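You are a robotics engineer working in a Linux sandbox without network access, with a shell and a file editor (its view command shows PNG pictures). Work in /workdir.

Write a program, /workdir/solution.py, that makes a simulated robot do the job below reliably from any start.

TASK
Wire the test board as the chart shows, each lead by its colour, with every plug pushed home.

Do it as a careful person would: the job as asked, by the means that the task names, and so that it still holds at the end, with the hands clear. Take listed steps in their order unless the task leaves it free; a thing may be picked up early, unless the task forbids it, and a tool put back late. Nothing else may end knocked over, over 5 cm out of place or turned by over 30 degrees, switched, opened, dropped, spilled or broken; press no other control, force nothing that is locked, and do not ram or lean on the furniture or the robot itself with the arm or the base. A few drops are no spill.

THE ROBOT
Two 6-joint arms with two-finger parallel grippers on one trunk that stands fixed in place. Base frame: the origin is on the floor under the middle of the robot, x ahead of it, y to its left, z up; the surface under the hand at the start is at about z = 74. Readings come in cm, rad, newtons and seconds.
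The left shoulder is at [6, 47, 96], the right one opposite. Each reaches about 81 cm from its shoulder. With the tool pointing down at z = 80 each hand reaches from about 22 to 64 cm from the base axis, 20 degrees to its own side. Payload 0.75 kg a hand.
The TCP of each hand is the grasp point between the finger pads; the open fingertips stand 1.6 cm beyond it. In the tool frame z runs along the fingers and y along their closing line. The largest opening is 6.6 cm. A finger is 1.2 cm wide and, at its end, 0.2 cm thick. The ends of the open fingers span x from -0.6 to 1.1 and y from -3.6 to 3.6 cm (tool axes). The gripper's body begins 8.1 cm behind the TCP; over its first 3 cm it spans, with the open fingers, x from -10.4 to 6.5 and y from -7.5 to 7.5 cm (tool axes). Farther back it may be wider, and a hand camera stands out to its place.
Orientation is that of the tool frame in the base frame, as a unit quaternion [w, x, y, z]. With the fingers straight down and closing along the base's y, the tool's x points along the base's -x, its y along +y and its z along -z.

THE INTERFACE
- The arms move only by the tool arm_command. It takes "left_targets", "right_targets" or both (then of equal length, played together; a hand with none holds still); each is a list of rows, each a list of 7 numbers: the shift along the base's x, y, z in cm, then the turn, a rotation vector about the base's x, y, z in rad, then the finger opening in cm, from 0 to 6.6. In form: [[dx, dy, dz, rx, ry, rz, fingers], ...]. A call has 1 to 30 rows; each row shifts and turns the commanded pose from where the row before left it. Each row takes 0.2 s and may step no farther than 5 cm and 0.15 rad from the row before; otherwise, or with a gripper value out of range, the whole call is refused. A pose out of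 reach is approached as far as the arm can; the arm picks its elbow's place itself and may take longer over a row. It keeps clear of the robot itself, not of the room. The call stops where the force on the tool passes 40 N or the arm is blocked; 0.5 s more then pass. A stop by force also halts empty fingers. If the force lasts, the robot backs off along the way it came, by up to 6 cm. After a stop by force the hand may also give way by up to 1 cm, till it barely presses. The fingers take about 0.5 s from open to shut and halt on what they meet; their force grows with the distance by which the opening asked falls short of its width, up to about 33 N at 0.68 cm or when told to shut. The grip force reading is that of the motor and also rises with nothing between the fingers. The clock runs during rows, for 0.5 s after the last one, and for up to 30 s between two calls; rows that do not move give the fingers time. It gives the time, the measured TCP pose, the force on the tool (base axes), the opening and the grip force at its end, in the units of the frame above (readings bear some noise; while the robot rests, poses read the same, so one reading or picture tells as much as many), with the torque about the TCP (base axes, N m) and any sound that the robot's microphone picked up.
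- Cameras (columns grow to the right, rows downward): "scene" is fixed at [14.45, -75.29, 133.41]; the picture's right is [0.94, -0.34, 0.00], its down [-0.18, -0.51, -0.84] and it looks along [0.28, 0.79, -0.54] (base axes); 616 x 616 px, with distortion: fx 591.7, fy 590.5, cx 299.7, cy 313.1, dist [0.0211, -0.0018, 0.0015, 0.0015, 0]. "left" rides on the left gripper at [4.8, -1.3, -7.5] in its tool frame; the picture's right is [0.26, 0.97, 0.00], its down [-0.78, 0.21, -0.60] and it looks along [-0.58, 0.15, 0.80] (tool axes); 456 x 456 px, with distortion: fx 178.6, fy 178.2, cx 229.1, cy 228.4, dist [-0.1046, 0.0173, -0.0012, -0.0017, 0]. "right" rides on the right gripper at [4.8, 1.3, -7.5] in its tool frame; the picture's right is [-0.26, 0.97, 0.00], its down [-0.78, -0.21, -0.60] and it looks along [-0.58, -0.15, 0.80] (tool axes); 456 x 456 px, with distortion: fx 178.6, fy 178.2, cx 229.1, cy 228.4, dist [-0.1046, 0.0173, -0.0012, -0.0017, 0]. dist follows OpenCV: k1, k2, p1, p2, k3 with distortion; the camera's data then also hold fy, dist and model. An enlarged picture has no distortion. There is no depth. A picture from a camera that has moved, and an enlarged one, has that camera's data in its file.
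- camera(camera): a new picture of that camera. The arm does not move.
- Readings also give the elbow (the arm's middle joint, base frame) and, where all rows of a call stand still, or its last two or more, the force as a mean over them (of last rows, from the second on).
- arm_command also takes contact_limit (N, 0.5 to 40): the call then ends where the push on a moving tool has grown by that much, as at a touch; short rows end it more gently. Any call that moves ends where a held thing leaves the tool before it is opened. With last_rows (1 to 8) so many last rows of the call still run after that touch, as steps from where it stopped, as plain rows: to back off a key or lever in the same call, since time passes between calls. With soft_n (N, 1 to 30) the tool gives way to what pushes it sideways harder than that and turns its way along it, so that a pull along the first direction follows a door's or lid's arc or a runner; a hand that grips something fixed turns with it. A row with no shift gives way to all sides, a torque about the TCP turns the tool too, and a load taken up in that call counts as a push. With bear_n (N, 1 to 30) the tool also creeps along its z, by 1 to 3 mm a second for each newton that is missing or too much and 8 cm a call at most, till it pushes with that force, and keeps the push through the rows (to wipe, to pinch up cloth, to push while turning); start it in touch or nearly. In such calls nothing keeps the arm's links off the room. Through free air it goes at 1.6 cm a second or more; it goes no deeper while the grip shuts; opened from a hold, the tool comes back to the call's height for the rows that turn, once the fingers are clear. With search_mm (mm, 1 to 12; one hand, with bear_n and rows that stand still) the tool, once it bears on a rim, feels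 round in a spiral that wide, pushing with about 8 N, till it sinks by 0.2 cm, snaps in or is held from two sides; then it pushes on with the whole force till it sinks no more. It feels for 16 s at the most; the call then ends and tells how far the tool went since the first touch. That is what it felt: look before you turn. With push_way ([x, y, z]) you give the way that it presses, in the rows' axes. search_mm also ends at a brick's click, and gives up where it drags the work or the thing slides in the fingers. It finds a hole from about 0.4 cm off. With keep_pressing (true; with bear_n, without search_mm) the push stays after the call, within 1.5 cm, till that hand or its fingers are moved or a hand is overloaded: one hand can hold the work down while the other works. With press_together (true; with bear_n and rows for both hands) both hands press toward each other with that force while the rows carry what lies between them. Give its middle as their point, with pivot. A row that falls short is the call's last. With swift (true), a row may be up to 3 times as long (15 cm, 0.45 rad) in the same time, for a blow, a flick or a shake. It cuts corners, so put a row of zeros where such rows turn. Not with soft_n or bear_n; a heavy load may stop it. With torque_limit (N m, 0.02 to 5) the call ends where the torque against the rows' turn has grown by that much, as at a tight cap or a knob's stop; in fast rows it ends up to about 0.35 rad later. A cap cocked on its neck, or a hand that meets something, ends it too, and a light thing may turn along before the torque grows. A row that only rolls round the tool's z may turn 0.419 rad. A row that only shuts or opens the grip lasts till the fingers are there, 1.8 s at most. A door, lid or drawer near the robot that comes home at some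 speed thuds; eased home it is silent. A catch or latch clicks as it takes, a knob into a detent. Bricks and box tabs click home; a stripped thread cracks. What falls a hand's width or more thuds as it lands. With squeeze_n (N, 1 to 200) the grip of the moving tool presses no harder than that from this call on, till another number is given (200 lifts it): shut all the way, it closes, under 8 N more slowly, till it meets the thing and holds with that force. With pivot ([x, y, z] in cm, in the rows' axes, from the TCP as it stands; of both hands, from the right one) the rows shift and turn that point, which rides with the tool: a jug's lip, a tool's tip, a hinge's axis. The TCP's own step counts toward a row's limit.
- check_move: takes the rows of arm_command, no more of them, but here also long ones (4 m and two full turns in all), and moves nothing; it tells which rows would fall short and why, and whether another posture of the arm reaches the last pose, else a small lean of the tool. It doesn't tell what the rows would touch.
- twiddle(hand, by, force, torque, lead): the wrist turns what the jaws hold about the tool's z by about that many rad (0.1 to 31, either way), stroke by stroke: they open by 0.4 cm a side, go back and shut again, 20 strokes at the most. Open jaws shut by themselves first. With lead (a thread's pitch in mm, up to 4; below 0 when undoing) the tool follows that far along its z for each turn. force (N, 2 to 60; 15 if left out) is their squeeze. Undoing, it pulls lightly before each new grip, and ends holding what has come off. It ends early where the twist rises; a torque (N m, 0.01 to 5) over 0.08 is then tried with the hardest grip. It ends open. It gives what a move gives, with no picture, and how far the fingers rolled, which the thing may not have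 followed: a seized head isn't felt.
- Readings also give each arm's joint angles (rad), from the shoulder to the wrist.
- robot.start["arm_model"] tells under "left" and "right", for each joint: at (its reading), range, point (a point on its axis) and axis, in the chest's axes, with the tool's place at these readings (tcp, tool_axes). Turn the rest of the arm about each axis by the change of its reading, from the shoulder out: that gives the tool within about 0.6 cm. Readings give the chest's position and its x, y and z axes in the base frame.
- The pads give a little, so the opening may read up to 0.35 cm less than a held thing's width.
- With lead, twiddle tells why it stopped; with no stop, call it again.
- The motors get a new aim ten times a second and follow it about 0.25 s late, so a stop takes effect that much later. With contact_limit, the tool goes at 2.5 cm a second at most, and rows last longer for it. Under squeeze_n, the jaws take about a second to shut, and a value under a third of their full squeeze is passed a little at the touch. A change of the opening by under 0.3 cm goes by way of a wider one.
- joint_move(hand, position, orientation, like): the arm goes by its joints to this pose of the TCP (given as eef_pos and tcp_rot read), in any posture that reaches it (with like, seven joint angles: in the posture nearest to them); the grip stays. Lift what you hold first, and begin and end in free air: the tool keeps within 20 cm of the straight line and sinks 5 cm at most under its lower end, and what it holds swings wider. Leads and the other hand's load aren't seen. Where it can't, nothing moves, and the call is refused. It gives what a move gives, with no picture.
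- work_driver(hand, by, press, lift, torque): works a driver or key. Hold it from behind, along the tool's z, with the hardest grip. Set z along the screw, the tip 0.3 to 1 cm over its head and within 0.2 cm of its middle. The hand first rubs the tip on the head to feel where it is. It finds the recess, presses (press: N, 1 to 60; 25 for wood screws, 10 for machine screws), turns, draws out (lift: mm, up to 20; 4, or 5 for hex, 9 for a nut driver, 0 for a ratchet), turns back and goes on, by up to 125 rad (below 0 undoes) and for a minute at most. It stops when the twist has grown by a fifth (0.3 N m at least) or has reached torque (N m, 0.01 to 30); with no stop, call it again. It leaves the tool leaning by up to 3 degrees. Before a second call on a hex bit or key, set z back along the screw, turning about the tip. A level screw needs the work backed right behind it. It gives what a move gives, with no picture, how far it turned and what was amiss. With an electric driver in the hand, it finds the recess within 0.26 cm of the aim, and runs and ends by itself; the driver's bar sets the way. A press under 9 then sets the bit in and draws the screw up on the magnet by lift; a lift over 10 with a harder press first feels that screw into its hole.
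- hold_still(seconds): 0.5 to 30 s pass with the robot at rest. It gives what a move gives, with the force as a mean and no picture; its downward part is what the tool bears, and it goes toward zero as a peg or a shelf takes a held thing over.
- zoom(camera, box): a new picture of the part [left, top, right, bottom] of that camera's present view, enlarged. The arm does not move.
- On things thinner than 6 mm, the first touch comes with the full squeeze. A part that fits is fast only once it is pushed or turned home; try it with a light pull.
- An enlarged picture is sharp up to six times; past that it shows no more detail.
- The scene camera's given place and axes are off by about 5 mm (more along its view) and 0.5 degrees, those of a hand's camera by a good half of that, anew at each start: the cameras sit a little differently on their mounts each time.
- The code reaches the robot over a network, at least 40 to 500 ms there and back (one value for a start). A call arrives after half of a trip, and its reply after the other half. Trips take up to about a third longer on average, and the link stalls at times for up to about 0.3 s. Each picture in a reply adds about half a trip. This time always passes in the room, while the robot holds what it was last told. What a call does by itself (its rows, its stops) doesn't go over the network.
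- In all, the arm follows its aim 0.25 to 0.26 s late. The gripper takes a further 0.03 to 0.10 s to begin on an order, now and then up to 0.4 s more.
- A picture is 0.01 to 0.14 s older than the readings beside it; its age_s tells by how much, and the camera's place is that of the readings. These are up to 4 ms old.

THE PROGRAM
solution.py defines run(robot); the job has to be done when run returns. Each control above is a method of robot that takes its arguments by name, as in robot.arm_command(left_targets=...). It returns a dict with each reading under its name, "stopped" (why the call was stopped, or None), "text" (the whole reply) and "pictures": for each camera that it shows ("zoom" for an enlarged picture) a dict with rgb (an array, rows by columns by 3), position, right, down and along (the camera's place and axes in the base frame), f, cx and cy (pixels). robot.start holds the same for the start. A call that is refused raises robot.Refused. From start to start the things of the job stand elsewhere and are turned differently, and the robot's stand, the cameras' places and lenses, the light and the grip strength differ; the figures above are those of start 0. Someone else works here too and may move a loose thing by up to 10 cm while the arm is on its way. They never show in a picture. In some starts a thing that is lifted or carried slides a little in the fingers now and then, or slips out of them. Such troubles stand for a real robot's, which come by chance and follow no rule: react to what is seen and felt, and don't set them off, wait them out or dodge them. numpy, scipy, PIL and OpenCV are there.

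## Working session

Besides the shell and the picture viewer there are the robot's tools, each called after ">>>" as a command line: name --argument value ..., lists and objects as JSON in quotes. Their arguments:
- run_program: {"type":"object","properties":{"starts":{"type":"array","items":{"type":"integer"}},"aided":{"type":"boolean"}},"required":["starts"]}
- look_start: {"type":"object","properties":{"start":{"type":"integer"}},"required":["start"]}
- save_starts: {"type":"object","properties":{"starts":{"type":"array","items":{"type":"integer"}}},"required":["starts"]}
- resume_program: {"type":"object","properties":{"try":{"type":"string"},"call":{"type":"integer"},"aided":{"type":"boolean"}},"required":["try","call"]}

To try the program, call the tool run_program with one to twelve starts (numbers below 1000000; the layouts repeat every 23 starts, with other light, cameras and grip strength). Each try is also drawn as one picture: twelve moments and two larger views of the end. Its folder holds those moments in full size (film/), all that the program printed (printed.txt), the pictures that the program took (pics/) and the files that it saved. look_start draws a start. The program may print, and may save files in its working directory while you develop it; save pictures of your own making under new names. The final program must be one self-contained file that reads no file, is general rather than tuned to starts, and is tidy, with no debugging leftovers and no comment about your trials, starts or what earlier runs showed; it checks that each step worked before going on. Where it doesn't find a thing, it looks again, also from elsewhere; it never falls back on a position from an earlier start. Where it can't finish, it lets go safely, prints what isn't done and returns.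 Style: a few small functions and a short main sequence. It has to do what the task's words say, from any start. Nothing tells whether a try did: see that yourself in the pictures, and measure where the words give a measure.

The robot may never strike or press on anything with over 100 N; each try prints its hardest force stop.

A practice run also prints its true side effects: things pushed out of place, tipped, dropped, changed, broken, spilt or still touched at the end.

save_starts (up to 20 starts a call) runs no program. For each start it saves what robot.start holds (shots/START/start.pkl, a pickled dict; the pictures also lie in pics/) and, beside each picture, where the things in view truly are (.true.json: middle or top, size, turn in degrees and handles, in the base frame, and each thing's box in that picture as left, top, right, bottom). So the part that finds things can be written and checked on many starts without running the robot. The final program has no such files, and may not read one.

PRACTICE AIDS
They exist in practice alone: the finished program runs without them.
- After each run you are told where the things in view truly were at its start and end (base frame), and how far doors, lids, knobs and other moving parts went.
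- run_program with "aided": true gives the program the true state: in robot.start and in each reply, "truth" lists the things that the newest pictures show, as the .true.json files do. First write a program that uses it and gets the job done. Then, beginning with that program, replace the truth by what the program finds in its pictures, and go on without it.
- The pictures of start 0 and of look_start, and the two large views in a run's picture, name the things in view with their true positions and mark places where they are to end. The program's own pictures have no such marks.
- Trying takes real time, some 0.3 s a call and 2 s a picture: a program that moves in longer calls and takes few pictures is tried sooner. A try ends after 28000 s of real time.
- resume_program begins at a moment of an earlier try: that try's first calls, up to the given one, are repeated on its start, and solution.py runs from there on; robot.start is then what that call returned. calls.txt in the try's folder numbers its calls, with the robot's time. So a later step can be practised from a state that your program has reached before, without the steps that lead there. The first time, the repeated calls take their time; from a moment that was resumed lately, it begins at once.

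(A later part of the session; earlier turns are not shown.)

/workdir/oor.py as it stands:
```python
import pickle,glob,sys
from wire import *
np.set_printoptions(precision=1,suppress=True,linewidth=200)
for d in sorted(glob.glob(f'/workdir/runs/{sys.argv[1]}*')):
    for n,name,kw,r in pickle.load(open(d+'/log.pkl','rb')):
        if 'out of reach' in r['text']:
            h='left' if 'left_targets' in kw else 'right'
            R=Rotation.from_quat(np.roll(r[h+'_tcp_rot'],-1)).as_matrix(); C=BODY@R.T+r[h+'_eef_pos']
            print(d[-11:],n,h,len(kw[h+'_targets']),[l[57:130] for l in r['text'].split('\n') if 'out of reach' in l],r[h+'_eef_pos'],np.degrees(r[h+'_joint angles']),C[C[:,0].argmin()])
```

```bash
cd /workdir; cp wire.py wire_v4.py; python rp.py 023 | sed -E 's/ L\.[0-9]+ L\.[0-9]+//; s/( h\.[0-9]+\/[0-9]+){3} OK/ OK/' | cut -c1-260; python oor.py 023
```

```text
023_start1 calls 486 t 845 wall 1409 
  39 orange 0 True ['green'] [[-14,7,20,1.77],[-14,-0,30,1.75]] LAYOUT right orange [-31. -6.2 -0.3] 16 0 -11.0 -11.0 t8 e8 p0.32 
  63 green 0 True [] [[-6,-15,-10,1.59],[-3,-14,-5,1.43]] LAYOUT right green [-23.5 -10.5 0.3] 0 0 -5.0 8.0 TROUBLE@67 the green lead has moved 
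  75 green 0 True [] [[-4,-14,-5,1.56],[-6,-15,-10,1.51]] LAYOUT right green [-22.5 -11.6 -0.1] 0 0 -5.0 8.0 t4 e5 p0.27 
  97 orange 1 False [] [[-5,-8,0,1.7],[-12,-20,-15,1.7]] unhandy[((0.875),False,True),((0.0),True,True)] LAYOUT right orange [-27.5 -7.8 0.9] 0 0 -11.0 -11.0 t6 e5 p0.31 
  119 orange 2 False [] [[-8,-9,-15,1.7],[-9,-15,5,1.7]] w7.9 VALVE g1.35 h.81/29 r0 OK(1.01 17.9) 
  159 orange 0 False [] [[-7,-9,5,1.7]] 4 g1.38 h.78/29 r0 OK(1.0 10.3) 
  197 green 1 False [] [[-17,3,-35,1.77],[-14,7,-10,1.72]] w1.3 LAYOUT left green [-30.8 11.1 0. ] -16 0 11.0 11.0 t5 e7 p0.33 
  220 green 2 True [] [[-7,6,-15,1.75],[-16,1,-30,1.75]] LAYOUT left green [-26.5 17. 0.5] 0 0 11.0 11.0 t7 e5 p0.24 
  242 green 3 False [] [[-10,10,25,1.74],[-7,15,20,1.74]] w6.0 GUARD g1.38 h.87/30 r0 OK(0.99 8.6) 
  279 green 0 False [] [[-9,10,-10,1.73]] 1 g1.37 h.84/29 r0 OK(1.07 10.4) 
  316 purple 0 False [] [[-15,20,-5,1.76],[-15,28,-5,1.75]] w8.8 EYE g1.35 h.82/29 r10 OK(1.05 14.2) 
  355 purple 0 False [] [[-14,19,-35,1.43]] 2 g1.38 h.84/22 r-17 OK(0.91 9.3) 
  391 white 0 False [] [[-4,-24,-20,1.59],[-7,-32,-25,1.54]] w8.2 LAMP g1.36 h.78/29 r-10 OK(0.93 12.0) 
  429 white 0 False [] [[-4,-24,-20,1.61]] 3 g1.35 h.79/29 r0 OK(0.88 14.1) 
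  S.72/-0.11 S.74/0.09 S.86/-0.2 S.82/0.08 S.84/-0.25 S.82/-0.12 S.85/-0.22 S.74/-0.09
023_start11 calls 545 t 963 wall 1547 
  39 purple 0 True [] [[-16,10,-25,1.74],[-12,18,-25,1.72]] LAYOUT left purple [-30.7 24.8 0.5] 16 0 27.0 27.0 t14 e6 p0.31 
  61 orange 0 True [] [[-8,-0,-10,1.68],[-7,9,-20,1.63]] LAYOUT right orange [-27.3 6.7 -1.3] 0 0 -15.0 -9.0 t5 e2 p0.31 
  83 green 0 True ['orange'] [[-17,-1,30,1.75],[-12,-8,30,1.53]] LAYOUT right green [-31.3 -16.5 -0.5] 16 0 -5.0 4.0 t12 e1 p0.32 
  106 green 1 True [] [[-14,-8,-25,1.75],[-9,-5,-40,1.74]] LAYOUT left green [-27.2 6.2 0.6] 0 0 11.0 11.0 TROUBLE@109 the green lead has moved 
  117 green 1 True [] [[-14,-8,-25,1.74],[-9,-5,-40,1.73]] LAYOUT left green [-28.2 5. 1.0] 0 0 11.0 11.0 t5 e4 p0.34 
  141 orange 1 False [] [[-10,-16,-15,1.69],[-10,-20,0,1.69]] w6.5 VALVE g1.39 h.74/28 r0 OK(0.91 13.5) 
  179 orange 0 False [] [[-8,-15,-20,1.66]] 4 g1.38 h.76/29 r0 OK(0.86 10.5) 
  217 green 2 False [] [[-8,6,0,1.71],[-6,16,0,1.6]] w8.3 GUARD g1.34 h.8/29 r0 OK(0.95 14.0) 
  255 green 0 False [] [[-8,6,-10,1.7]] 1 g1.33 h.72/29 r0 OK(0.93 12.0) 
  292 purple 1 False [] [[-7,30,20,1.71],[-10,32,0,1.68]] w5.8 EYE g1.35 h.8/28 r10 OK(0.9 7.9) 
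  330 purple 0 False [] [[-6,30,45,1.4]] unhandy[((0.5625),False,True)] DRAWOUT left purple [-11.8 25.6 0.6] 0 14 t6 e4 p0.29 
  354 purple 0 False [] [[-12,14,-20,1.72]] 2 g1.34 h.78/29 r-10 h.58/29 h.57/29 h.58/29 o.42 OK(0.73 8.4) 
  390 white 0 False [] [[-17,-23,25,1.58],[-13,-31,25,1.58]] unhandy[((0.0),True,False),((0.0),True,True)] LAYOUT right white [-30. -38.8 -0.1] -8 0 -27.0 -27.0 t6 e0 p0.34 
  411 white 1 False [] [[-11,-20,0,1.62],[-8,-18,40,1.33]] unhandy[((0.25),True,True),((0.75),False,True)] LAYOUT right white [-28.1 -28. -1.1] 0 0 -27.0 -27.0 TROUBLE@419 the right arm stopped: out of reach 
  427 white 1 False [] [[-11,-20,0,1.65],[-8,-18,40,1.42]] unhandy[((0.5625),True,True),((1.375),False,True)] LAYOUT right white [-27.2 -29.2 -0.7] 0 0 -27.0 -27.0 t13 e3 p0.33 
  450 white 2 False [] [[-7,-29,5,1.67],[-8,-24,-10,1.62]] w7.1 LAMP g1.41 h.74/22 r0 OK(0.85 6.5) 
  487 white 0 False [] [[-7,-24,0,1.62]] 3 g1.38 h.69/28 r0 OK(0.84 10.6) 
  S.73/-0.29 S.7/0.12 S.79/-0.13 S.7/0.04 S.81/-0.2 S.79/-0.15 S.77/-0.21 S.68/-0.05
023_start16 calls 492 t 905 wall 1502 
  39 purple 0 True ['white'] [[-18,24,35,1.77],[-13,17,35,1.76]] LAYOUT left purple [-29.7 7.7 -0.1] 0 0 27.0 27.0 t6 e6 p0.29 
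  62 white 0 True ['green'] [[-10,-22,-20,1.72],[-7,-14,-15,1.69]] c LAYOUT right white [-27.5 -11.3 0.6] 0 0 -27.0 -27.0 t14 e11 p0.49 
  84 orange 0 True [] [[-8,9,10,1.7],[-8,17,10,1.65]] c c LAYOUT right orange [-28.1 9. -1.1] 0 0 -11.0 -17.0 TROUBLE@94 the right arm stopped: out of reach 
  102 orange 0 True [] [[-8,9,10,1.69],[-8,17,10,1.64]] LAYOUT right orange [-27.1 7.5 -0.7] 0 0 -11.0 -15.0 t5 e3 p0.26 
  125 green 0 True [] [[-9,-9,10,1.73],[-7,-1,5,1.72]] LAYOUT left green [-28.7 -6.1 1.4] 8 0 11.0 11.0 t7 e5 p0.33 
  147 orange 1 False [] [[-14,-4,20,1.73],[-9,-15,5,1.66]] w9.5 VALVE g1.4 h.8/29 r0 OK(1.07 13.2) 
  185 orange 0 False [] [[-14,-3,40,1.74]] 4 g1.36 h.79/30 r0 OK(0.93 8.4) 
  222 green 1 False [] [[-9,6,5,1.72],[-7,14,-5,1.65]] w8.3 GUARD g1.32 h.79/29 r0 OK(0.94 10.0) 
  260 green 0 False [] [[-8,7,-10,1.71]] 1 g1.35 h.76/29 r0 OK(0.88 7.9) 
  298 purple 1 False [] [[-6,28,-10,1.74],[-12,20,-10,1.73]] w8.6 EYE g1.39 h.8/29 r0 OK(0.93 12.9) 
  337 purple 0 False [] [[-11,20,-20,1.7]] unhandy[((0.875),False,True)] DRAWOUT left purple [-18. 22.8 -0.3] 0 14 t6 e5 p0.31 
  360 purple 0 False [] [[-13,13,-25,1.74]] 2 g1.36 h.73/30 r-17 OK(0.84 15.0) 
  398 white 1 False [] [[-7,-27,15,1.67],[-9,-22,0,1.67]] w7.6 LAMP g1.38 h.71/23 r-10 OK(0.91 9.1) 
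  435 white 0 False [] [[-8,-21,5,1.69]] 3 g1.38 h.74/29 r0 OK(0.73 6.8) 
  S.67/-0.24 S.7/0.1 S.84/-0.14 S.77/0.07 S.81/-0.18 S.68/-0.15 S.83/-0.07 S.79/-0.13
023_start19 calls 529 t 1028 wall 1648 
  39 orange 0 True [] [[-12,8,-35,1.73],[-7,15,-35,1.69]] LAYOUT left purple [-31.2 30.2 0.7] 16 -7 31.0 33.0 t6 e6 p0.36 
  60 orange 0 True [] [[-12,8,-35,1.72],[-7,15,-35,1.68]] LAYOUT left orange [-26.7 23.8 0.7] 0 0 7.0 4.0 t12 e5 p0.31 
  83 green 0 True [] [[-11,-1,10,1.73],[-9,-9,10,1.72]] LAYOUT left green [-30.3 -7.5 1.3] 16 -7 15.0 17.0 TROUBLE@91 the left arm stopped: out of reach 
  99 green 0 True [] [[-9,-9,10,1.73],[-11,-1,10,1.73]] LAYOUT left green [-29.7 -6.1 0.9] 16 0 15.0 17.0 TROUBLE@107 the left arm stopped: out of reach 
  115 green 0 True [] [[-11,-1,10,1.72],[-9,-9,10,1.72]] LAYOUT right green [-29.5 -10.6 -0.7] 0 0 -7.0 -4.0 t12 e8 p0.33 
  136 purple 1 True [] [[-11,39,0,1.76],[-6,28,-5,1.73]] c c c c LAYOUT left purple [-27.8 29.5 -0.7] 0 0 27.0 27.0 t16 e2 p0.32 
  162 orange 1 True [] [[-7,2,5,1.72],[-9,9,-5,1.71]] LAYOUT right orange [-28. 4. -1.3] 0 0 -15.0 -17.0 t7 e7 p0.32 
  183 green 1 True [] [[-7,-7,-25,1.73],[-11,-9,10,1.73]] c c c c LAYOUT left green [-27.6 -2.1 0.7] 0 0 11.0 11.0 t5 e3 p0.33 
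  210 orange 2 False [] [[-8,-12,0,1.71],[-8,-17,20,1.65]] w7.3 VALVE g1.4 h.8/28 r0 OK(0.97 10.3) 
  247 orange 0 False [] [[-8,-12,-5,1.69]] 4 g1.34 h.74/29 r0 OK(0.78 6.8) 
  284 green 2 False [] [[-8,9,20,1.73],[-8,12,-15,1.72]] w6.3 GUARD g1.33 h.8/29 r0 OK(0.81 8.6) 
  321 green 0 False [] [[-8,9,-5,1.7]] 1 g1.37 h.8/29 r0 OK(0.98 12.4) 
  359 purple 2 False [] [[-8,32,5,1.75],[-9,22,5,1.71]] w9.5 EYE g1.38 h.83/29 r10 OK(1.04 16.8) 
  398 purple 0 False [] [[-8,22,-5,1.72]] 2 g1.43 h.82/28 r-10 OK(1.02 17.9) 
  435 white 0 False [] [[-9,-24,15,1.67],[-7,-32,15,1.67]] w8.3 LAMP g1.43 h.74/23 r0 OK(1.04 15.9) 
  472 white 0 False [] [[-9,-23,0,1.7]] 3 g1.4 h.7/29 r0 OK(0.98 12.0) 
  S.71/-0.23 S.76/0.09 S.85/-0.1 S.79/0.08 S.86/-0.25 S.7/-0.07 S.78/-0.14 S.75/-0.17
023_start21 calls 634 t 1154 wall 1905 
  39 purple 0 True [] [[-8,8,-20,1.73],[-5,16,-15,1.67]] LAYOUT left purple [-25.8 19.8 1.0] 0 0 27.0 27.0 t9 e9 p0.3 
  61 orange 0 True ['green'] [[-8,3,0,1.7],[-10,13,0,1.7]] c LAYOUT right orange [-28.7 4.5 -0.9] 8 0 -9.0 -17.0 t6 e5 p0.36 
  83 green 0 True ['orange'] [[-7,-7,-25,1.72],[-12,-14,-30,1.7]] LAYOUT left green [-27.1 -0.3 0.9] 0 0 11.0 11.0 TROUBLE@86 the green lead has moved 
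  94 green 0 True [] [[-12,-14,-30,1.71],[-7,-7,-25,1.7]] LAYOUT left green [-26. 0.6 0.3] 0 0 11.0 11.0 t6 e5 p0.27 
  117 green 1 True [] [[-9,19,40,1.74],[-12,23,20,1.73]] LAYOUT left green [-28. 10. -0.9] 0 0 11.0 11.0 t4 e4 p0.33 
  139 orange 1 False [] [[-12,-1,30,1.7],[-8,-16,0,1.65]] w9.3 VALVE g1.32 h.8/29 r0 OK(1.12 8.9) 
  177 white 0 True ['orange','purple'] [[-11,-28,0,1.7]] LAYOUT right white [-30.5 -21.2 0.6] -16 0 -27.0 -29.0 t8 e7 p0.34 
  199 orange 0 False [] [[-12,-1,40,1.69]] 4 g1.39 h.84/28 r0 OK(0.95 10.7) 
  237 green 2 False [] [[-7,7,0,1.71],[-9,15,-10,1.69]] w8.3 GUARD g1.35 h.81/29 r0 OK(0.89 10.6) 
  274 green 0 False [] [[-6,7,-10,1.71]] 1 g1.34 h.76/29 r0 OK(0.87 10.1) 
  312 purple 1 False ['white'] [[-7,33,0,1.74],[-5,24,-5,1.7]] w8.7 LAYOUT left purple [-26.8 26.5 -1.1] 0 0 27.0 27.0 t10 e6 p0.28 
  334 purple 2 False [] [[-8,31,-10,1.73],[-7,23,0,1.72]] w8.6 EYE g1.41 h.82/29 r0 h.82/28 h.81/29 h.81/29 o.32 OK(0.83 13.3) 
  372 purple 0 False [] [[-7,23,5,1.68]] 2 g1.36 h.81/30 r-17 OK(0.78 9.3) 
  409 white 1 False [] [[-6,-25,35,1.68],[-12,-28,-30,1.59]] unhandy[((0.0),True,False),((0.5),True,True)] c c LAYOUT right white [-28. -27.8 1.0] 0 0 -27.0 -27.0 t15 e4 p0.27 
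  432 white 2 False [] [[-4,-27,15,1.64],[-14,-27,-45,1.61]] unhandy[((0.0),True,False),((0.0),True,True)] c c c LAYOUT right white [-28. -25.6 1.0] 0 0 -27.0 -27.0 t17 e2 p0.29 
  457 white 3 False [] [[-6,-22,25,1.63],[-15,-19,10,1.46]] unhandy[((0.0),True,True),((0.75),False,True)] LAYOUT right white [-24.8 -32.3 -0.1] 0 0 -27.0 -27.0 t21 e2 p0.27 
  479 white 4 False [] [[-9,-22,-10,1.68],[-8,-26,25,1.63]] unhandy[((0.0),True,False),((0.0),True,True)] c c LAYOUT right white [-27.8 -25.2 0.9] 0 0 -27.0 -27.0 t18 e0 p0.29 
  503 white 5 False [] [[-8,-24,35,1.57],[-12,-19,10,1.3]] unhandy[((0.0),True,False),((0.625),False,True)] TROUBLE@503 the white plug lies out of reach 
  508 white 5 False [] [[-8,-24,35,1.57]] unhandy[((0.0),True,False)] DRAWOUT right white [-14.5 -28.5 0.3] 0 -15 t9 e4 p0.26 
  529 white 5 False [] [[-4,-13,5,1.68],[-10,-12,-30,1.64]] LAMP g1.33 h.74/29 r-10 OK(0.91 9.3) 
  566 white 0 False [] [[-7,-17,-30,1.46]] 3 TROUBLE@569 the white plug has moved 
  577 white 0 False [] [[-7,-17,-30,1.55]] 3 g1.31 h.7/28 r0 OK(0.85 11.7) 
  S.73/-0.11 S.8/0.07 S.8/-0.22 S.8/0.1 S.87/-0.14 S.7/-0.11 S.81/-0.25 S.8/-0.15
023_start5 calls 528 t 1051 wall 1711 
  39 orange 0 True [] [[-8,8,-20,1.68],[-5,16,-20,1.53]] LAYOUT left orange [-26.1 19.2 1.1] 0 0 7.0 -8.0 t5 e5 p0.29 
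  61 green 0 True ['orange'] [[-13,-8,-25,1.77],[-7,2,-20,1.7]] LAYOUT right orange [-28.5 -8.6 -1.1] 0 0 -11.0 -11.0 t6 e5 p0.24 TROUBLE@75 the right arm stopped: stopped in row 1 (right hand): the held thing left the tool; the command 
  84 green 0 True ['orange'] [[-9,-0,-10,1.72],[-14,-9,-15,1.72]] LAYOUT left green [-29. 4.1 0.3] 0 0 11.0 11.0 t6 e5 p0.3 
  107 orange 1 False [] [[-5,-3,5,1.7],[-3,-12,10,1.38]] w9.4 VALVE g1.35 h.74/29 r0 OK(0.95 9.4) 
  145 orange 0 False [] [[-5,-3,15,1.7]] 4 g1.33 h.78/30 r0 OK(1.04 16.4) 
  183 green 1 False [] [[-12,18,5,1.71],[-6,13,20,1.66]] unhandy[((0.625),False,True),((0.0),True,True)] LAYOUT left green [-28.1 8.6 -0.9] 0 0 11.0 11.0 t10 e6 p0.27 
  206 green 2 False [] [[-7,6,0,1.71],[-9,10,-25,1.7]] w6.6 GUARD g1.32 h.74/30 r0 OK(1.07 11.6) 
  244 green 0 False [] [[-7,6,-5,1.71]] 1 g1.31 h.76/30 r0 OK(0.99 10.9) 
  281 purple 0 False ['white'] [[-13,20,-20,1.76],[-10,29,-20,1.74]] w8.9 LAYOUT left purple [-30.5 32.3 1.0] 8 -7 27.0 27.0 t6 e2 p0.34 
  303 purple 1 False [] [[-9,27,-20,1.73],[-7,25,5,1.7]] w6.0 EYE g1.4 h.82/23 r0 OK(0.92 11.4) 
  341 purple 0 False [] [[-7,24,15,1.72]] 2 g1.36 h.81/29 r-10 h.57/31 h.56/31 h.68/11 MISS@371(0.93 -3.1) h.8/24 h.76/24 o.15 h.64/25 MISS@387(0.09 11.8) OK(0.75 -1.2) 
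  411 white 0 False [] [[-11,-22,35,1.57],[-6,-30,35,1.56]] unhandy[((0.0),True,False),((0.0),True,False)] LAYOUT right white [-25.8 -38. -0.7] 0 0 -27.0 -27.0 t16 e-4 p0.29 
  433 white 1 False [] [[-7,-31,0,1.65],[-6,-27,-15,1.62]] w6.4 LAMP g1.35 h.59/23 r0 h.7/23 h.75/24 h.68/24 o.38 OK(0.85 1.6) 
  471 white 0 False [] [[-6,-27,-25,1.63]] 3 g1.34 h.61/29 r0 OK(0.7 8.0) 
  S.74/-0.37 S.79/0.03 S.67/-0.23 S.71/0.06 S.82/-0.12 S.67/-0.01 S.74/-0.11 S.73/-0.1
023_start11 419 right 3 [": row 2 (row 2: the arm would meet the robot's body; short by 0.3 cm and "] [24.94, -30.9, 76.45] [ 42.2  13.7   0.  141.9  -5.3  25.7 -71.2] [ 16.4 -30.5  84.4]
023_start16 94 right 2 [": row 1 (row 1: the arm would meet the robot's body; short by 0.4 cm and "] [25.23, 6.37, 76.32] [ 70.6  57.    0.   54.7  -1.4  67.1 -42.7] [16.5  6.9 84.2]
023_start19 91 left 2 [" row 2 (row 2: the arm would meet the robot's body; short by 0.4 cm and 0"] [22.97, -10.77, 76.08] [ 69.5  58.7   0.   53.2  14.8  58.6 -42.1] [ 16.  -10.6  85.5]
023_start19 107 left 3 [" row 3 (row 3: the arm would meet the robot's body; short by 0.4 cm and 0"] [23.4, -9.69, 76.14] [ 69.1  56.5   0.   57.5  13.8  56.6 -66.2] [ 15.8 -13.8  86.5]
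```

```bash
cd /workdir && wc wire.py && sed -n 1,420p wire.py
```

```text
 1044  6748 52252 wire.py
"""Wire the test board. Lengths are in cm."""
import copy
import itertools

import cv2
import numpy as np
from scipy.ndimage import map_coordinates
from scipy.optimize import least_squares
from scipy.spatial import cKDTree
from scipy.spatial.transform import Rotation

SOCKETS = {'EYE': 30, 'GUARD': 18.5, '1': 7.5, '2': 2.5, '3': -2.5, '4': -7.5, 'VALVE': -18.5, 'LAMP': -30}
SOCKET_Z, HOLE_R, RING_R = 4.55, 0.48, 1.04
# Each face of the board: its middle, half width, lower edge and how far its sides stand back.
FACES = [(y, 3.47, 0.47, 0.27) for y in (30, 18.5, -18.5, -30)] + [(0, 9.73, 0.98, 0)]
# A plug along its axis: its rims (place, radius, rounding, angles in sight) and flanks (two ends, points).
PLUG_R, TIP, TRAVEL = 0.745, 2.7, 1.1
RIMS = [(-1.17, 0.745, 0.176, np.arange(90, 140, 3.5)), (1.025, 0.741, 0, np.arange(2.5, 76, 5)),
        (1.842, 0.741, 0, np.arange(35, 81, 5)), (2.712, 0.455, 0.31, np.arange(4, 81, 8))]
FLANKS = [((-2.236, 0.324), (-1.728, 0.411), 10), ((-0.963, 0.745), (0.911, 0.745), 16)]
TINTS = {'green': (-1.0, -0.28), 'purple': (0.3, 1.0), 'orange': (0.43, -0.8), 'white': (-0.14, 0.25)}
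X, Y, Z = np.eye(3)
WIRING = {'orange': ('VALVE', '4'), 'green': ('GUARD', '1'), 'purple': ('EYE', '2'), 'white': ('LAMP', '3')}
LANES = {'purple': 27, 'white': -27, 'orange': -11, 'green': 11}
WIDE, HIGH, NEAR, CLOSE = [48, 0, 408, 360], [98, 0, 358, 260], [108, 20, 348, 260], [168, 140, 288, 260]
WIDE_OPEN, OPEN, CARRY = 6.6, 2.8, 7.5
GRIP = np.array([0.1, 0, 1.25])
TILTS = (30, 24)
BODY = np.array([[x, side * y, -8.1] for x, y in [(-10.4, 3), (-4, 7.5), (6.5, 7.5)] for side in (-1, 1)])
TOUR = [(-17, 8, 15, 35, 0, 0), (-14, 16, 17, 30, -15, 0), (-13, 6, 14, 30, 10, -15), (-12, 20, 18, 20, -10, 0),
        (-6, 28, 15, 15, 0, 0), (-6, 15, 14, 15, 15, 0), (-8, 6, 13, 18, 0, -25)]
FINGER, PINCH = 1.6, 2.4
SURVEYS = [(-25, 19, 35, 12, 5), (-25, 15, 33, 12, 5), (-25, 23, 35, 12, 5)]
CELL = 0.125
TRIES = 10
GLARE = 0.2  # pixels by which a light surface spreads over a dark one


def trace(*a):
    pass


class Trouble(Exception):
    """A step did not work."""


# ---------------------------------------------------------------- geometry

def unit(v):
    return v / (np.linalg.norm(v, axis=-1, keepdims=True) + 1e-12)


def turn(rotvec):
    return cv2.Rodrigues(np.asarray(rotvec, float))[0]


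def pose(place, axes):
    T = np.eye(4)
    T[:3, :3], T[:3, 3] = axes, place
    return T


def nudged(T, step):
    """T shifted by step[:3] and turned about its own origin by step[3:]."""
    return pose(T[:3, 3] + step[:3], turn(step[3:]) @ T[:3, :3])


def step_between(A, B):
    return np.r_[B[:3, 3] - A[:3, 3], Rotation.from_matrix(B[:3, :3] @ A[:3, :3].T).as_rotvec()]


def shifted(T, shift):
    return pose(T[:3, 3] + shift, T[:3, :3])


def stance(tilt, heading=0.0, roll=0.0):
    """Tool axes with the fingers leaning ahead by tilt, rolled about a level heading (degrees)."""
    lean = Rotation.from_euler('yxz', [-tilt, roll, heading], degrees=True).as_matrix()
    return lean @ np.diag([-1.0, 1, -1])


def lying(x, y, heading):
    """The pose of a plug on the table; its x points to the pin."""
    return pose([x, y, PLUG_R], turn(heading * Z))


def heading_of(plug):
    return np.arctan2(plug[1, 0], plug[0, 0])


def socket(name):
    return np.array([0, SOCKETS[name], SOCKET_Z])


# ---------------------------------------------------------------- pictures

class View:
    """An undistorted picture with its camera's pose."""

    def __init__(self, picture):
        axes = np.array([picture[k] for k in ('right', 'down', 'along')], float).T
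        self.T = pose(picture['position'], Rotation.from_matrix(axes).as_matrix())
        self.rgb, self.f = picture['rgb'], picture['f']
        self.centre = np.array([picture['cx'], picture['cy']])

    def at(self, T):
        view = copy.copy(self)
        view.T = T
        return view

    def project(self, points):
        q = (points - self.T[:3, 3]) @ self.T[:3, :3]
        return q[..., :2] / np.maximum(q[..., 2:], 0.5) * self.f + self.centre

    def ray(self, pixel):
        return self.T[:3, :3] @ np.r_[(pixel - self.centre) / self.f, 1]

    def across(self, points, along, outward):
        """Pixels of edge points and the edge's normals in the picture."""
        at = self.project(points)
        normal = unit(self.project(points + 0.01 * along) - at)[:, ::-1] * [1, -1]
        return at, normal * np.sign(np.sum((self.project(points + 0.01 * outward) - at) * normal, 1))[:, None]


def sample(image, pixels):
    return map_coordinates(image, [pixels[..., 1], pixels[..., 0]], order=1, cval=np.nan)


def snap(image, at, normal, reach):
    """The steepest rise of a grey image, or change of a coloured one, along each normal: its pixel and its size."""
    t = np.arange(-reach - 1, reach + 1.01, 0.5)
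    pixels = at[:, None] + t[:, None] * normal[:, None]
    profile = np.stack([sample(layer, pixels) for layer in cv2.split(image)])
    rise = np.nan_to_num(profile[..., 2:] - profile[..., :-2])
    rise = rise[0] if image.ndim == 2 else contrast(rise)
    i, k = np.clip(rise.argmax(1), 1, len(t) - 4), np.arange(len(at))
    a, b, c = rise[k, i - 1], rise[k, i], rise[k, i + 1]
    offset = t[i + 1] + 0.25 * (a - c) / np.minimum(a - 2 * b + c, -1e-6)
    peak = (b >= a) & (b >= c)
    return at + (offset * peak)[:, None] * normal, b * peak


def robust_fit(misfit, start, scale, prior):
    """Least squares on pixel misfits, of which those well over scale count little."""
    fit = least_squares(lambda s: np.r_[np.arcsinh(misfit(s) / scale) * scale / 0.7, prior @ s], start)
    for _ in range(3):
        weight = 1 / np.sqrt(1 + (misfit(fit.x) / scale) ** 2) / 0.7
        fit = least_squares(lambda s: np.r_[misfit(s) * weight, prior @ s], fit.x)
    return fit


def dark_discs(view):
    """Pixel centres of dark ellipses on a lighter ground."""
    value = cv2.GaussianBlur(view.rgb.max(2).astype(np.float32), (0, 0), 0.6)
    ground = cv2.morphologyEx(value, cv2.MORPH_CLOSE, np.ones((31, 31), np.uint8))
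    count, labels, stats, centres = cv2.connectedComponentsWithStats((value < 0.62 * ground).astype(np.uint8))
    discs = []
    for i in range(1, count):
        if 10 <= stats[i, cv2.CC_STAT_AREA] <= 900:
            spread = np.linalg.eigvalsh(np.cov(np.nonzero(labels == i), bias=True) + np.eye(2) / 12)
            if spread[1] < 7 * spread[0] and stats[i, cv2.CC_STAT_AREA] > 0.95 * 4 * np.pi * np.sqrt(spread.prod()):
                discs.append(centres[i])
    return np.array(discs).reshape(-1, 2)


def socket_rows(discs, expected):
    """All ways to read four or more discs as the row of sockets, running about as expected: sockets and their discs."""
    ys, rows = np.array(list(SOCKETS.values())), set()
    for a, b in itertools.permutations(discs, 2):
        way = unit(b - a)
        if way @ expected < 0.96:
            continue
        along, online = (discs - a) @ way, np.abs((discs - a) @ [way[1], -way[0]]) < 2
        length = (b - a) @ way
        between = along[online & (along > 5) & (along < length - 5)]
        for t, three in itertools.product(between, itertools.combinations(ys, 3)):
            p, q, r = np.linalg.solve([[y, 1, -y * u] for y, u in zip(three, (0, t, length))], [0, t, length])
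            apart = np.where(online, np.abs(((p * ys + q) / (r * ys + 1))[:, None] - along), np.inf)
            rows.add(tuple((h, apart[h].argmin()) for h in np.nonzero(apart.min(1) < 2.5)[0]))
    return [np.array(row).T for row in rows if len(row) >= 4]


def match_sockets(view, prior):
    """Likely steps from view's pose to the camera's true one, as told by the sockets' dark holes."""
    discs, holes = dark_discs(view), np.array([socket(name) for name in SOCKETS])
    guesses = []
    for h, d in socket_rows(discs, unit(view.project(holes[4]) - view.project(holes[3]))):
        fit = least_squares(lambda s: np.r_[(view.at(nudged(view.T, s)).project(holes[h]) - discs[d]).ravel(), prior @ s], np.zeros(6))
        guesses.append((fit.cost - 4 * len(h), fit.x))
    return [step for cost, step in sorted(guesses, key=lambda g: g[0])[:3] if cost < 0]


def board_edges(eye):
    """Points on the board's outlines as seen from eye, with the way across each toward the lighter side."""
    points, ways = [], []
    for name in SOCKETS:
        for radius, sign, count in [(HOLE_R, 1, 20), (RING_R, -1, 28)][:1 if name.isdigit() else 2]:
            angle = np.linspace(0, 2 * np.pi, count, endpoint=False)
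            out = np.c_[0 * angle, np.cos(angle), np.sin(angle)]
            points += list(socket(name) + radius * out)
            ways += list(sign * out)
    for middle, half, bottom, depth in FACES:
        sign = -1 if middle == 0 else 1
        for y in np.arange(0.6 - half, half - 0.5, 0.4):
            points.append([0, middle + y, bottom])
            ways.append(-sign * Z)
        for side in (-1, 1):
            if side * (middle + side * half - eye[1]) > -1:
                for z in np.arange(1.6, 8.2, 0.4):
                    points.append([depth, middle + side * half, z])
                    ways.append(side * sign * Y)
    return np.array(points), np.array(ways)


def fit_board(view, prior, step):
    """Refine the camera's pose on the board's outlines: the pose, the weight of the evidence, the edges met."""
    grey = cv2.GaussianBlur(view.rgb.min(2).astype(np.float32), (0, 0), 0.7)
    points, ways = board_edges(view.T[:3, 3])
    for reach in (7, 4, 2, 1.5):
        at, normal = view.at(nudged(view.T, step)).across(points, np.cross(X, ways), ways)
        found, rise = snap(grey, at, normal, reach)
        ok = rise > 3 + 0.06 * sample(grey, found)
        misfit = lambda s: np.sum((view.at(nudged(view.T, s)).project(points[ok]) - found[ok]) * normal[ok], 1) - GLARE
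        fit = robust_fit(misfit, step, 0.15 * reach + 0.15, prior)
        step = fit.x
    trace('board', view.at(nudged(view.T, step)), found[ok], misfit(step))
    return nudged(view.T, step), fit.jac[:-6].T @ fit.jac[:-6], points[ok][np.abs(misfit(step)) < 0.8]


def fit_socket(view, name, guess):
    """Where a socket's middle is, by a close view, and the share of its outline that was met."""
    grey = cv2.GaussianBlur(view.rgb.min(2).astype(np.float32), (0, 0), 1.0)
    angle = np.linspace(0, 2 * np.pi, 48, endpoint=False)
    out = np.c_[0 * angle, np.cos(angle), np.sin(angle)]
    points, ways = (HOLE_R * out, out) if name.isdigit() else (np.vstack([HOLE_R * out, RING_R * out]), np.vstack([out, -out]))
    at, normal = view.across(guess + points, np.cross(X, ways), ways)
    shifts = np.array(list(itertools.product(np.arange(-0.6, 0.61, 0.03), repeat=2))) @ view.T[:3, :2].T
    at = view.project(guess + points + shifts[:, None])
    rise = np.nan_to_num(np.log((sample(grey, at + 2 * normal) + 12) / (sample(grey, at - 2 * normal) + 12)))
    step = shifts[np.tanh(rise / 0.3).sum(1).argmax()]
    for reach in (4, 2):
        found, rise = snap(grey, view.project(guess + points + step), normal, reach)
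        ok = rise > 0.05 * (sample(grey, found) + 12)
        misfit = lambda step: np.sum((view.project(guess + points[ok] + step) - found[ok]) * normal[ok], 1)
        step = robust_fit(misfit, step, 0.6, np.eye(3) / 0.15).x
    trace('board', view, guess + points + step, found[ok], misfit(step))
    return guess + step, np.sum(np.abs(misfit(step)) < 1) / len(points)


def tint_maps(view):
    """For each lead's colour, and for grey, how much each pixel has of it, judged against the wood."""
    level = np.log(cv2.GaussianBlur(view.rgb.astype(np.float32), (0, 0), 0.6) + 8)
    chroma = level[..., [0, 2]] - level[..., [1]]
    wood = np.all(np.abs(chroma - [0.18, -0.38]) < 0.22, axis=2) & (level[..., 1] > 3.9)
    chroma -= np.median(chroma[wood], axis=0)
    light = level[..., 1] - np.median(level[..., 1][wood])
    ramp = lambda v, lo, hi: np.clip((v - lo) / (hi - lo), 0, 1).astype(np.float32)
    maps = {'wood': ramp(np.linalg.norm(chroma, axis=2), 0.26, 0.16) * ramp(light, -1.7, -1.3)}
    for colour, tint in TINTS.items():
        way, size = unit(np.array(tint)), np.linalg.norm(tint)
        along, aside = chroma @ way, np.abs(chroma @ [way[1], -way[0]])
        maps[colour] = ramp(along / size, 0.3, 0.6) * ramp(0.45 * np.maximum(along, 0.45) - aside, 0, 0.08)
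        if colour == 'white':
            maps['grey'] = maps[colour] * ramp(along / size, 2.1, 1.7) * ramp(light, -1.2, -0.9)
            maps[colour] = maps['grey'] * ramp(light, -0.35, 0.05)
    return maps


class Table:
    """Views of the table redrawn as one from above between two corners, as it lies at some height."""

    def __init__(self, views, low, high, height):
        self.points = np.dstack(np.mgrid[low[0]:high[0]:CELL, low[1]:high[1]:CELL])
        points = np.dstack([self.points, np.full(self.points.shape[:2], height)])
        nearest = np.argmin([np.abs(points[..., 1] - view.T[1, 3]) for view in views], 0)
        seen = [(tint_maps(view), view.project(points).astype(np.float32)) for view in views]
        self.maps = {name: np.choose(nearest, [cv2.remap(maps[name], pixels, None, cv2.INTER_LINEAR) for maps, pixels in seen])
                     for name in seen[0][0]}

    def match(self, parts, degrees):
        """The best score and heading at each point of a pattern of strips: (map, weight, back, front, inner, outer)."""
        u, v = np.mgrid[-28:29, -28:29] * CELL
        best, headings = np.full(self.points.shape[:2], -9.0), np.zeros(self.points.shape[:2])
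        for heading in np.radians(degrees):
            along, aside = u * np.cos(heading) + v * np.sin(heading), np.abs(v * np.cos(heading) - u * np.sin(heading))
            kernels = {}
            for name, weight, back, front, inner, outer in parts:
                mask = np.prod([np.clip(d / CELL + 0.5, 0, 1) for d in (along - back, front - along, aside - inner, outer - aside)], 0)
                kernels[name] = kernels.get(name, 0) + weight * mask / mask.sum()
            score = sum(cv2.filter2D(self.maps[name], -1, kernel, borderType=cv2.BORDER_CONSTANT) for name, kernel in kernels.items())
            headings[score > best] = heading
            best = np.maximum(best, score)
        return best, headings

    def plugs(self, colour):
        """The lying plugs of that colour: each one's pose and score, best first."""
        score, headings = self.match([(colour, 1, -1.15, 1.15, -1, 0.65), (colour, 0.4, -3.2, -1.4, -1, 0.2), (colour, -0.5, -2.6, 2, 0.95, 1.4),
                                      (colour, -0.25, 1.4, 2.6, -1, 0.35), ('grey', 0.4, 1.4, 2.6, -1, 0.35)], np.arange(-180, 180, 5))
        plugs = []
        while score.max() > 1.28:
            i = np.unravel_index(score.argmax(), score.shape)
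            trace('found', colour, *self.points[i], round(np.degrees(headings[i])), round(float(score[i]), 2))
            plug = lying(*self.points[i], headings[i]) @ pose(-0.6 * X, np.eye(3))
            plugs.append((plug, score[i]))
            for along in (0.6, -0.6):
                score[np.linalg.norm(self.points - plug[:2] @ [along, 0, 0, 1], axis=2) < 1.3] = 0
        return plugs

    def stretches(self, colour):
        """Places on that lead's cable with bare wood on both sides: rows of x, y and heading."""
        score, headings = self.match([(colour, 1, -0.9, 0.9, -1, 0.15), ('wood', 1.5, -1, 1, 0.75, 1.5)], np.arange(-90, 90, 7.5))
        ridge = self.mask(colour) & (score > 2.0) & (score > cv2.dilate(score, np.ones((5, 5))) - 0.05)
        return np.c_[self.points[ridge], headings[ridge]]

    def passes(self, upper, lower):
        """Points where one lead passes over another, so that the lower one's colour has a gap."""
        score, _ = self.match([(lower, 1, 0.6, 1.4, -1, 0.15), (lower, 1, -1.4, -0.6, -1, 0.15),
                               (lower, -1, -0.15, 0.15, -1, 0.15), (upper, 1, -0.15, 0.15, -1, 0.15)], np.arange(-90, 90, 10))
        return self.points[score > 2.0]

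    def mask(self, colour):
        """Where that lead lies; short pieces such as glints are left out."""
        mask = self.maps[colour] > 0.4
        _, labels, stats, _ = cv2.connectedComponentsWithStats(cv2.dilate(mask.astype(np.uint8), np.ones((7, 7))))
        return mask & (stats[labels, 2:4].max(2) > 6.5 / CELL)


def plug_edges(eye):
    """A plug's outlines as seen from eye, behind it, in its own frame: points, tangents and outward ways."""
    up, parts = unit(eye * [0, 1, 1]), []
    around = lambda angles: np.outer(np.cos(angles), up) + np.outer(np.sin(angles), np.cross(X, up))
    for s, radius, rounding, degrees in RIMS:
        out = around(np.radians(np.r_[degrees, -degrees]))
        middle, tangent = s * X + (radius - rounding) * out, np.cross(X, out)
        way = unit(np.cross(tangent, middle - eye))
        way *= np.sign(np.sum(way * out, 1))[:, None]
        parts.append((middle + rounding * way, tangent, way))
    for back, front, count in FLANKS:
        slope = (front[1] - back[1]) / (front[0] - back[0])
        s, radius = np.tile(np.linspace(back, front, count).T, 2)
        out = around(np.repeat([-1, 1], count) * np.arccos(np.clip((radius - slope * (s - eye[0])) / (eye @ up), -1, 1)))
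        parts.append((np.outer(s, X) + radius[:, None] * out, X + slope * out, out))
    return [np.vstack(column) for column in zip(*parts)]


def contrast(change):
    """The size of a change of log colours (first axis); a change of light alone counts less."""
    return np.linalg.norm(change - 0.6 * change.mean(0), axis=0)


def outline(view, T):
    """The pixels and normals of the outline of a plug with the pose T, and its points."""
    view = view.at(np.linalg.inv(T) @ view.T)
    points, tangents, ways = plug_edges(view.T[:3, 3])
    return (*view.across(points, tangents, ways), points)


def search_plug(view, level, guesses, reach):
    """The guessed poses, each shifted across the view by up to reach to where its outline meets most edges; best first."""
    half = cv2.GaussianBlur(cv2.pyrDown(level), (0, 0), 0.6)
    gx, gy = (np.moveaxis(cv2.Sobel(half, cv2.CV_32F, *d) / 8, 2, 0) for d in ((1, 0), (0, 1)))
    sizes = np.array([contrast(gx * np.cos(a) + gy * np.sin(a)) for a in np.arange(16) * np.pi / 16])
    sizes = np.maximum(sizes - 2 * np.roll(sizes, 8, 0), 0)
    depth = lambda T: (T[:3, 3] - view.T[:3, 3]) @ view.T[:3, 2]
    span = int(reach * view.f / depth(guesses[0]) / 2) + 1
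    maps = np.pad(sizes / (sizes + 0.02), [(0, 0), (span, span), (span, span)])
    found = []
    for T in guesses:
        at, normal, _ = outline(view, T)
        bins = np.rint(np.arctan2(normal[:, 1], normal[:, 0]) * 16 / np.pi).astype(int) % 16
        votes = np.zeros((2 * span + 1,) * 2)
        for b, (u, v) in zip(bins, np.rint(at / 2).astype(int)):
            if 0 <= u < half.shape[1] and 0 <= v < half.shape[0]:
                votes += maps[b, v:v + 2 * span + 1, u:u + 2 * span + 1]
        shift = 2 * (np.array(np.unravel_index(votes.argmax(), votes.shape))[::-1] - span)
        found.append((votes.max(), shifted(T, view.T[:3, :2] @ shift * depth(T) / view.f)))
    return [T for _, T in sorted(found, key=lambda f: -f[0])]


def fit_plug(view, guess, doubt):
    """A plug's pose by its outline, and the share of that which was met. doubt: of the guess's place, pitch and heading."""
    level = np.log(cv2.GaussianBlur(view.rgb.astype(np.float32), (0, 0), 1.0) + 12)
    placed = lambda step: guess @ pose(step[:3], turn(np.r_[0, step[3:]]))
    sight = unit(guess[:3, 3] - view.T[:3, 3]) @ guess[:3, :3]
    grid = lambda width, pace: pace * np.arange(-(2.5 * width // pace), 2.5 * width // pace + 1)
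    guesses = [placed(np.r_[far * sight, pitch, heading]) for far in grid(1 / np.linalg.norm(sight / doubt[:3]), 0.3)
               for pitch in grid(doubt[3], 0.035) for heading in grid(doubt[4], 0.035)]
    starts, fits = [], []
    for T in search_plug(view, level, guesses, 2.5 * max(doubt[:3])):
        off = np.linalg.inv(guess) @ T
        step = np.r_[off[:3, 3], -off[2, 0], off[1, 0]]
        if len(starts) < 5 and all(np.linalg.norm((step - start) / [0.4, 0.4, 0.4, 0.06, 0.06]) > 1 for start in starts):
            starts.append(step)
    for step in starts:
        for reach in (5, 3, 2):
            at, normal, points = outline(view, placed(step))
            found, rise = snap(level, at, normal, reach)
            ok = rise > 0.035
            seen = lambda step: view.at(np.linalg.inv(placed(step)) @ view.T)
            misfit = lambda step: np.sum((seen(step).project(points[ok]) - found[ok]) * normal[ok], 1)
            step = robust_fit(misfit, step, 0.15 * reach + 0.3, np.diag(2 / np.array(doubt))).x
        fits.append((placed(step), np.sum(np.abs(misfit(step)) < 1.2) / len(points), (seen(step), points, found[ok], misfit(step))))
    best = max(fits, key=lambda fit: fit[1])
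    return best


def track_plug(view, guess, doubt):
    """Fit a plug near its guessed pose; a pose far from that is taken only if it fits clearly better."""
    near = fit_plug(view, guess, doubt)
    far = fit_plug(view, guess, np.maximum(doubt, [0.45, 0.3, 0.3, 0.1, 0.02])) if near[1] < 0.65 else near
    best = far if far[1] > near[1] + 0.08 else near
    trace('plugfit', *best[2])
    trace('keep', view, guess, doubt, best[0], near[1], far[1])
    return best[:2]


# ---------------------------------------------------------------- arms

class Arm:
    """One arm. Its poses are true ones in the board's frame; its errors are learnt from pictures of the board."""
```

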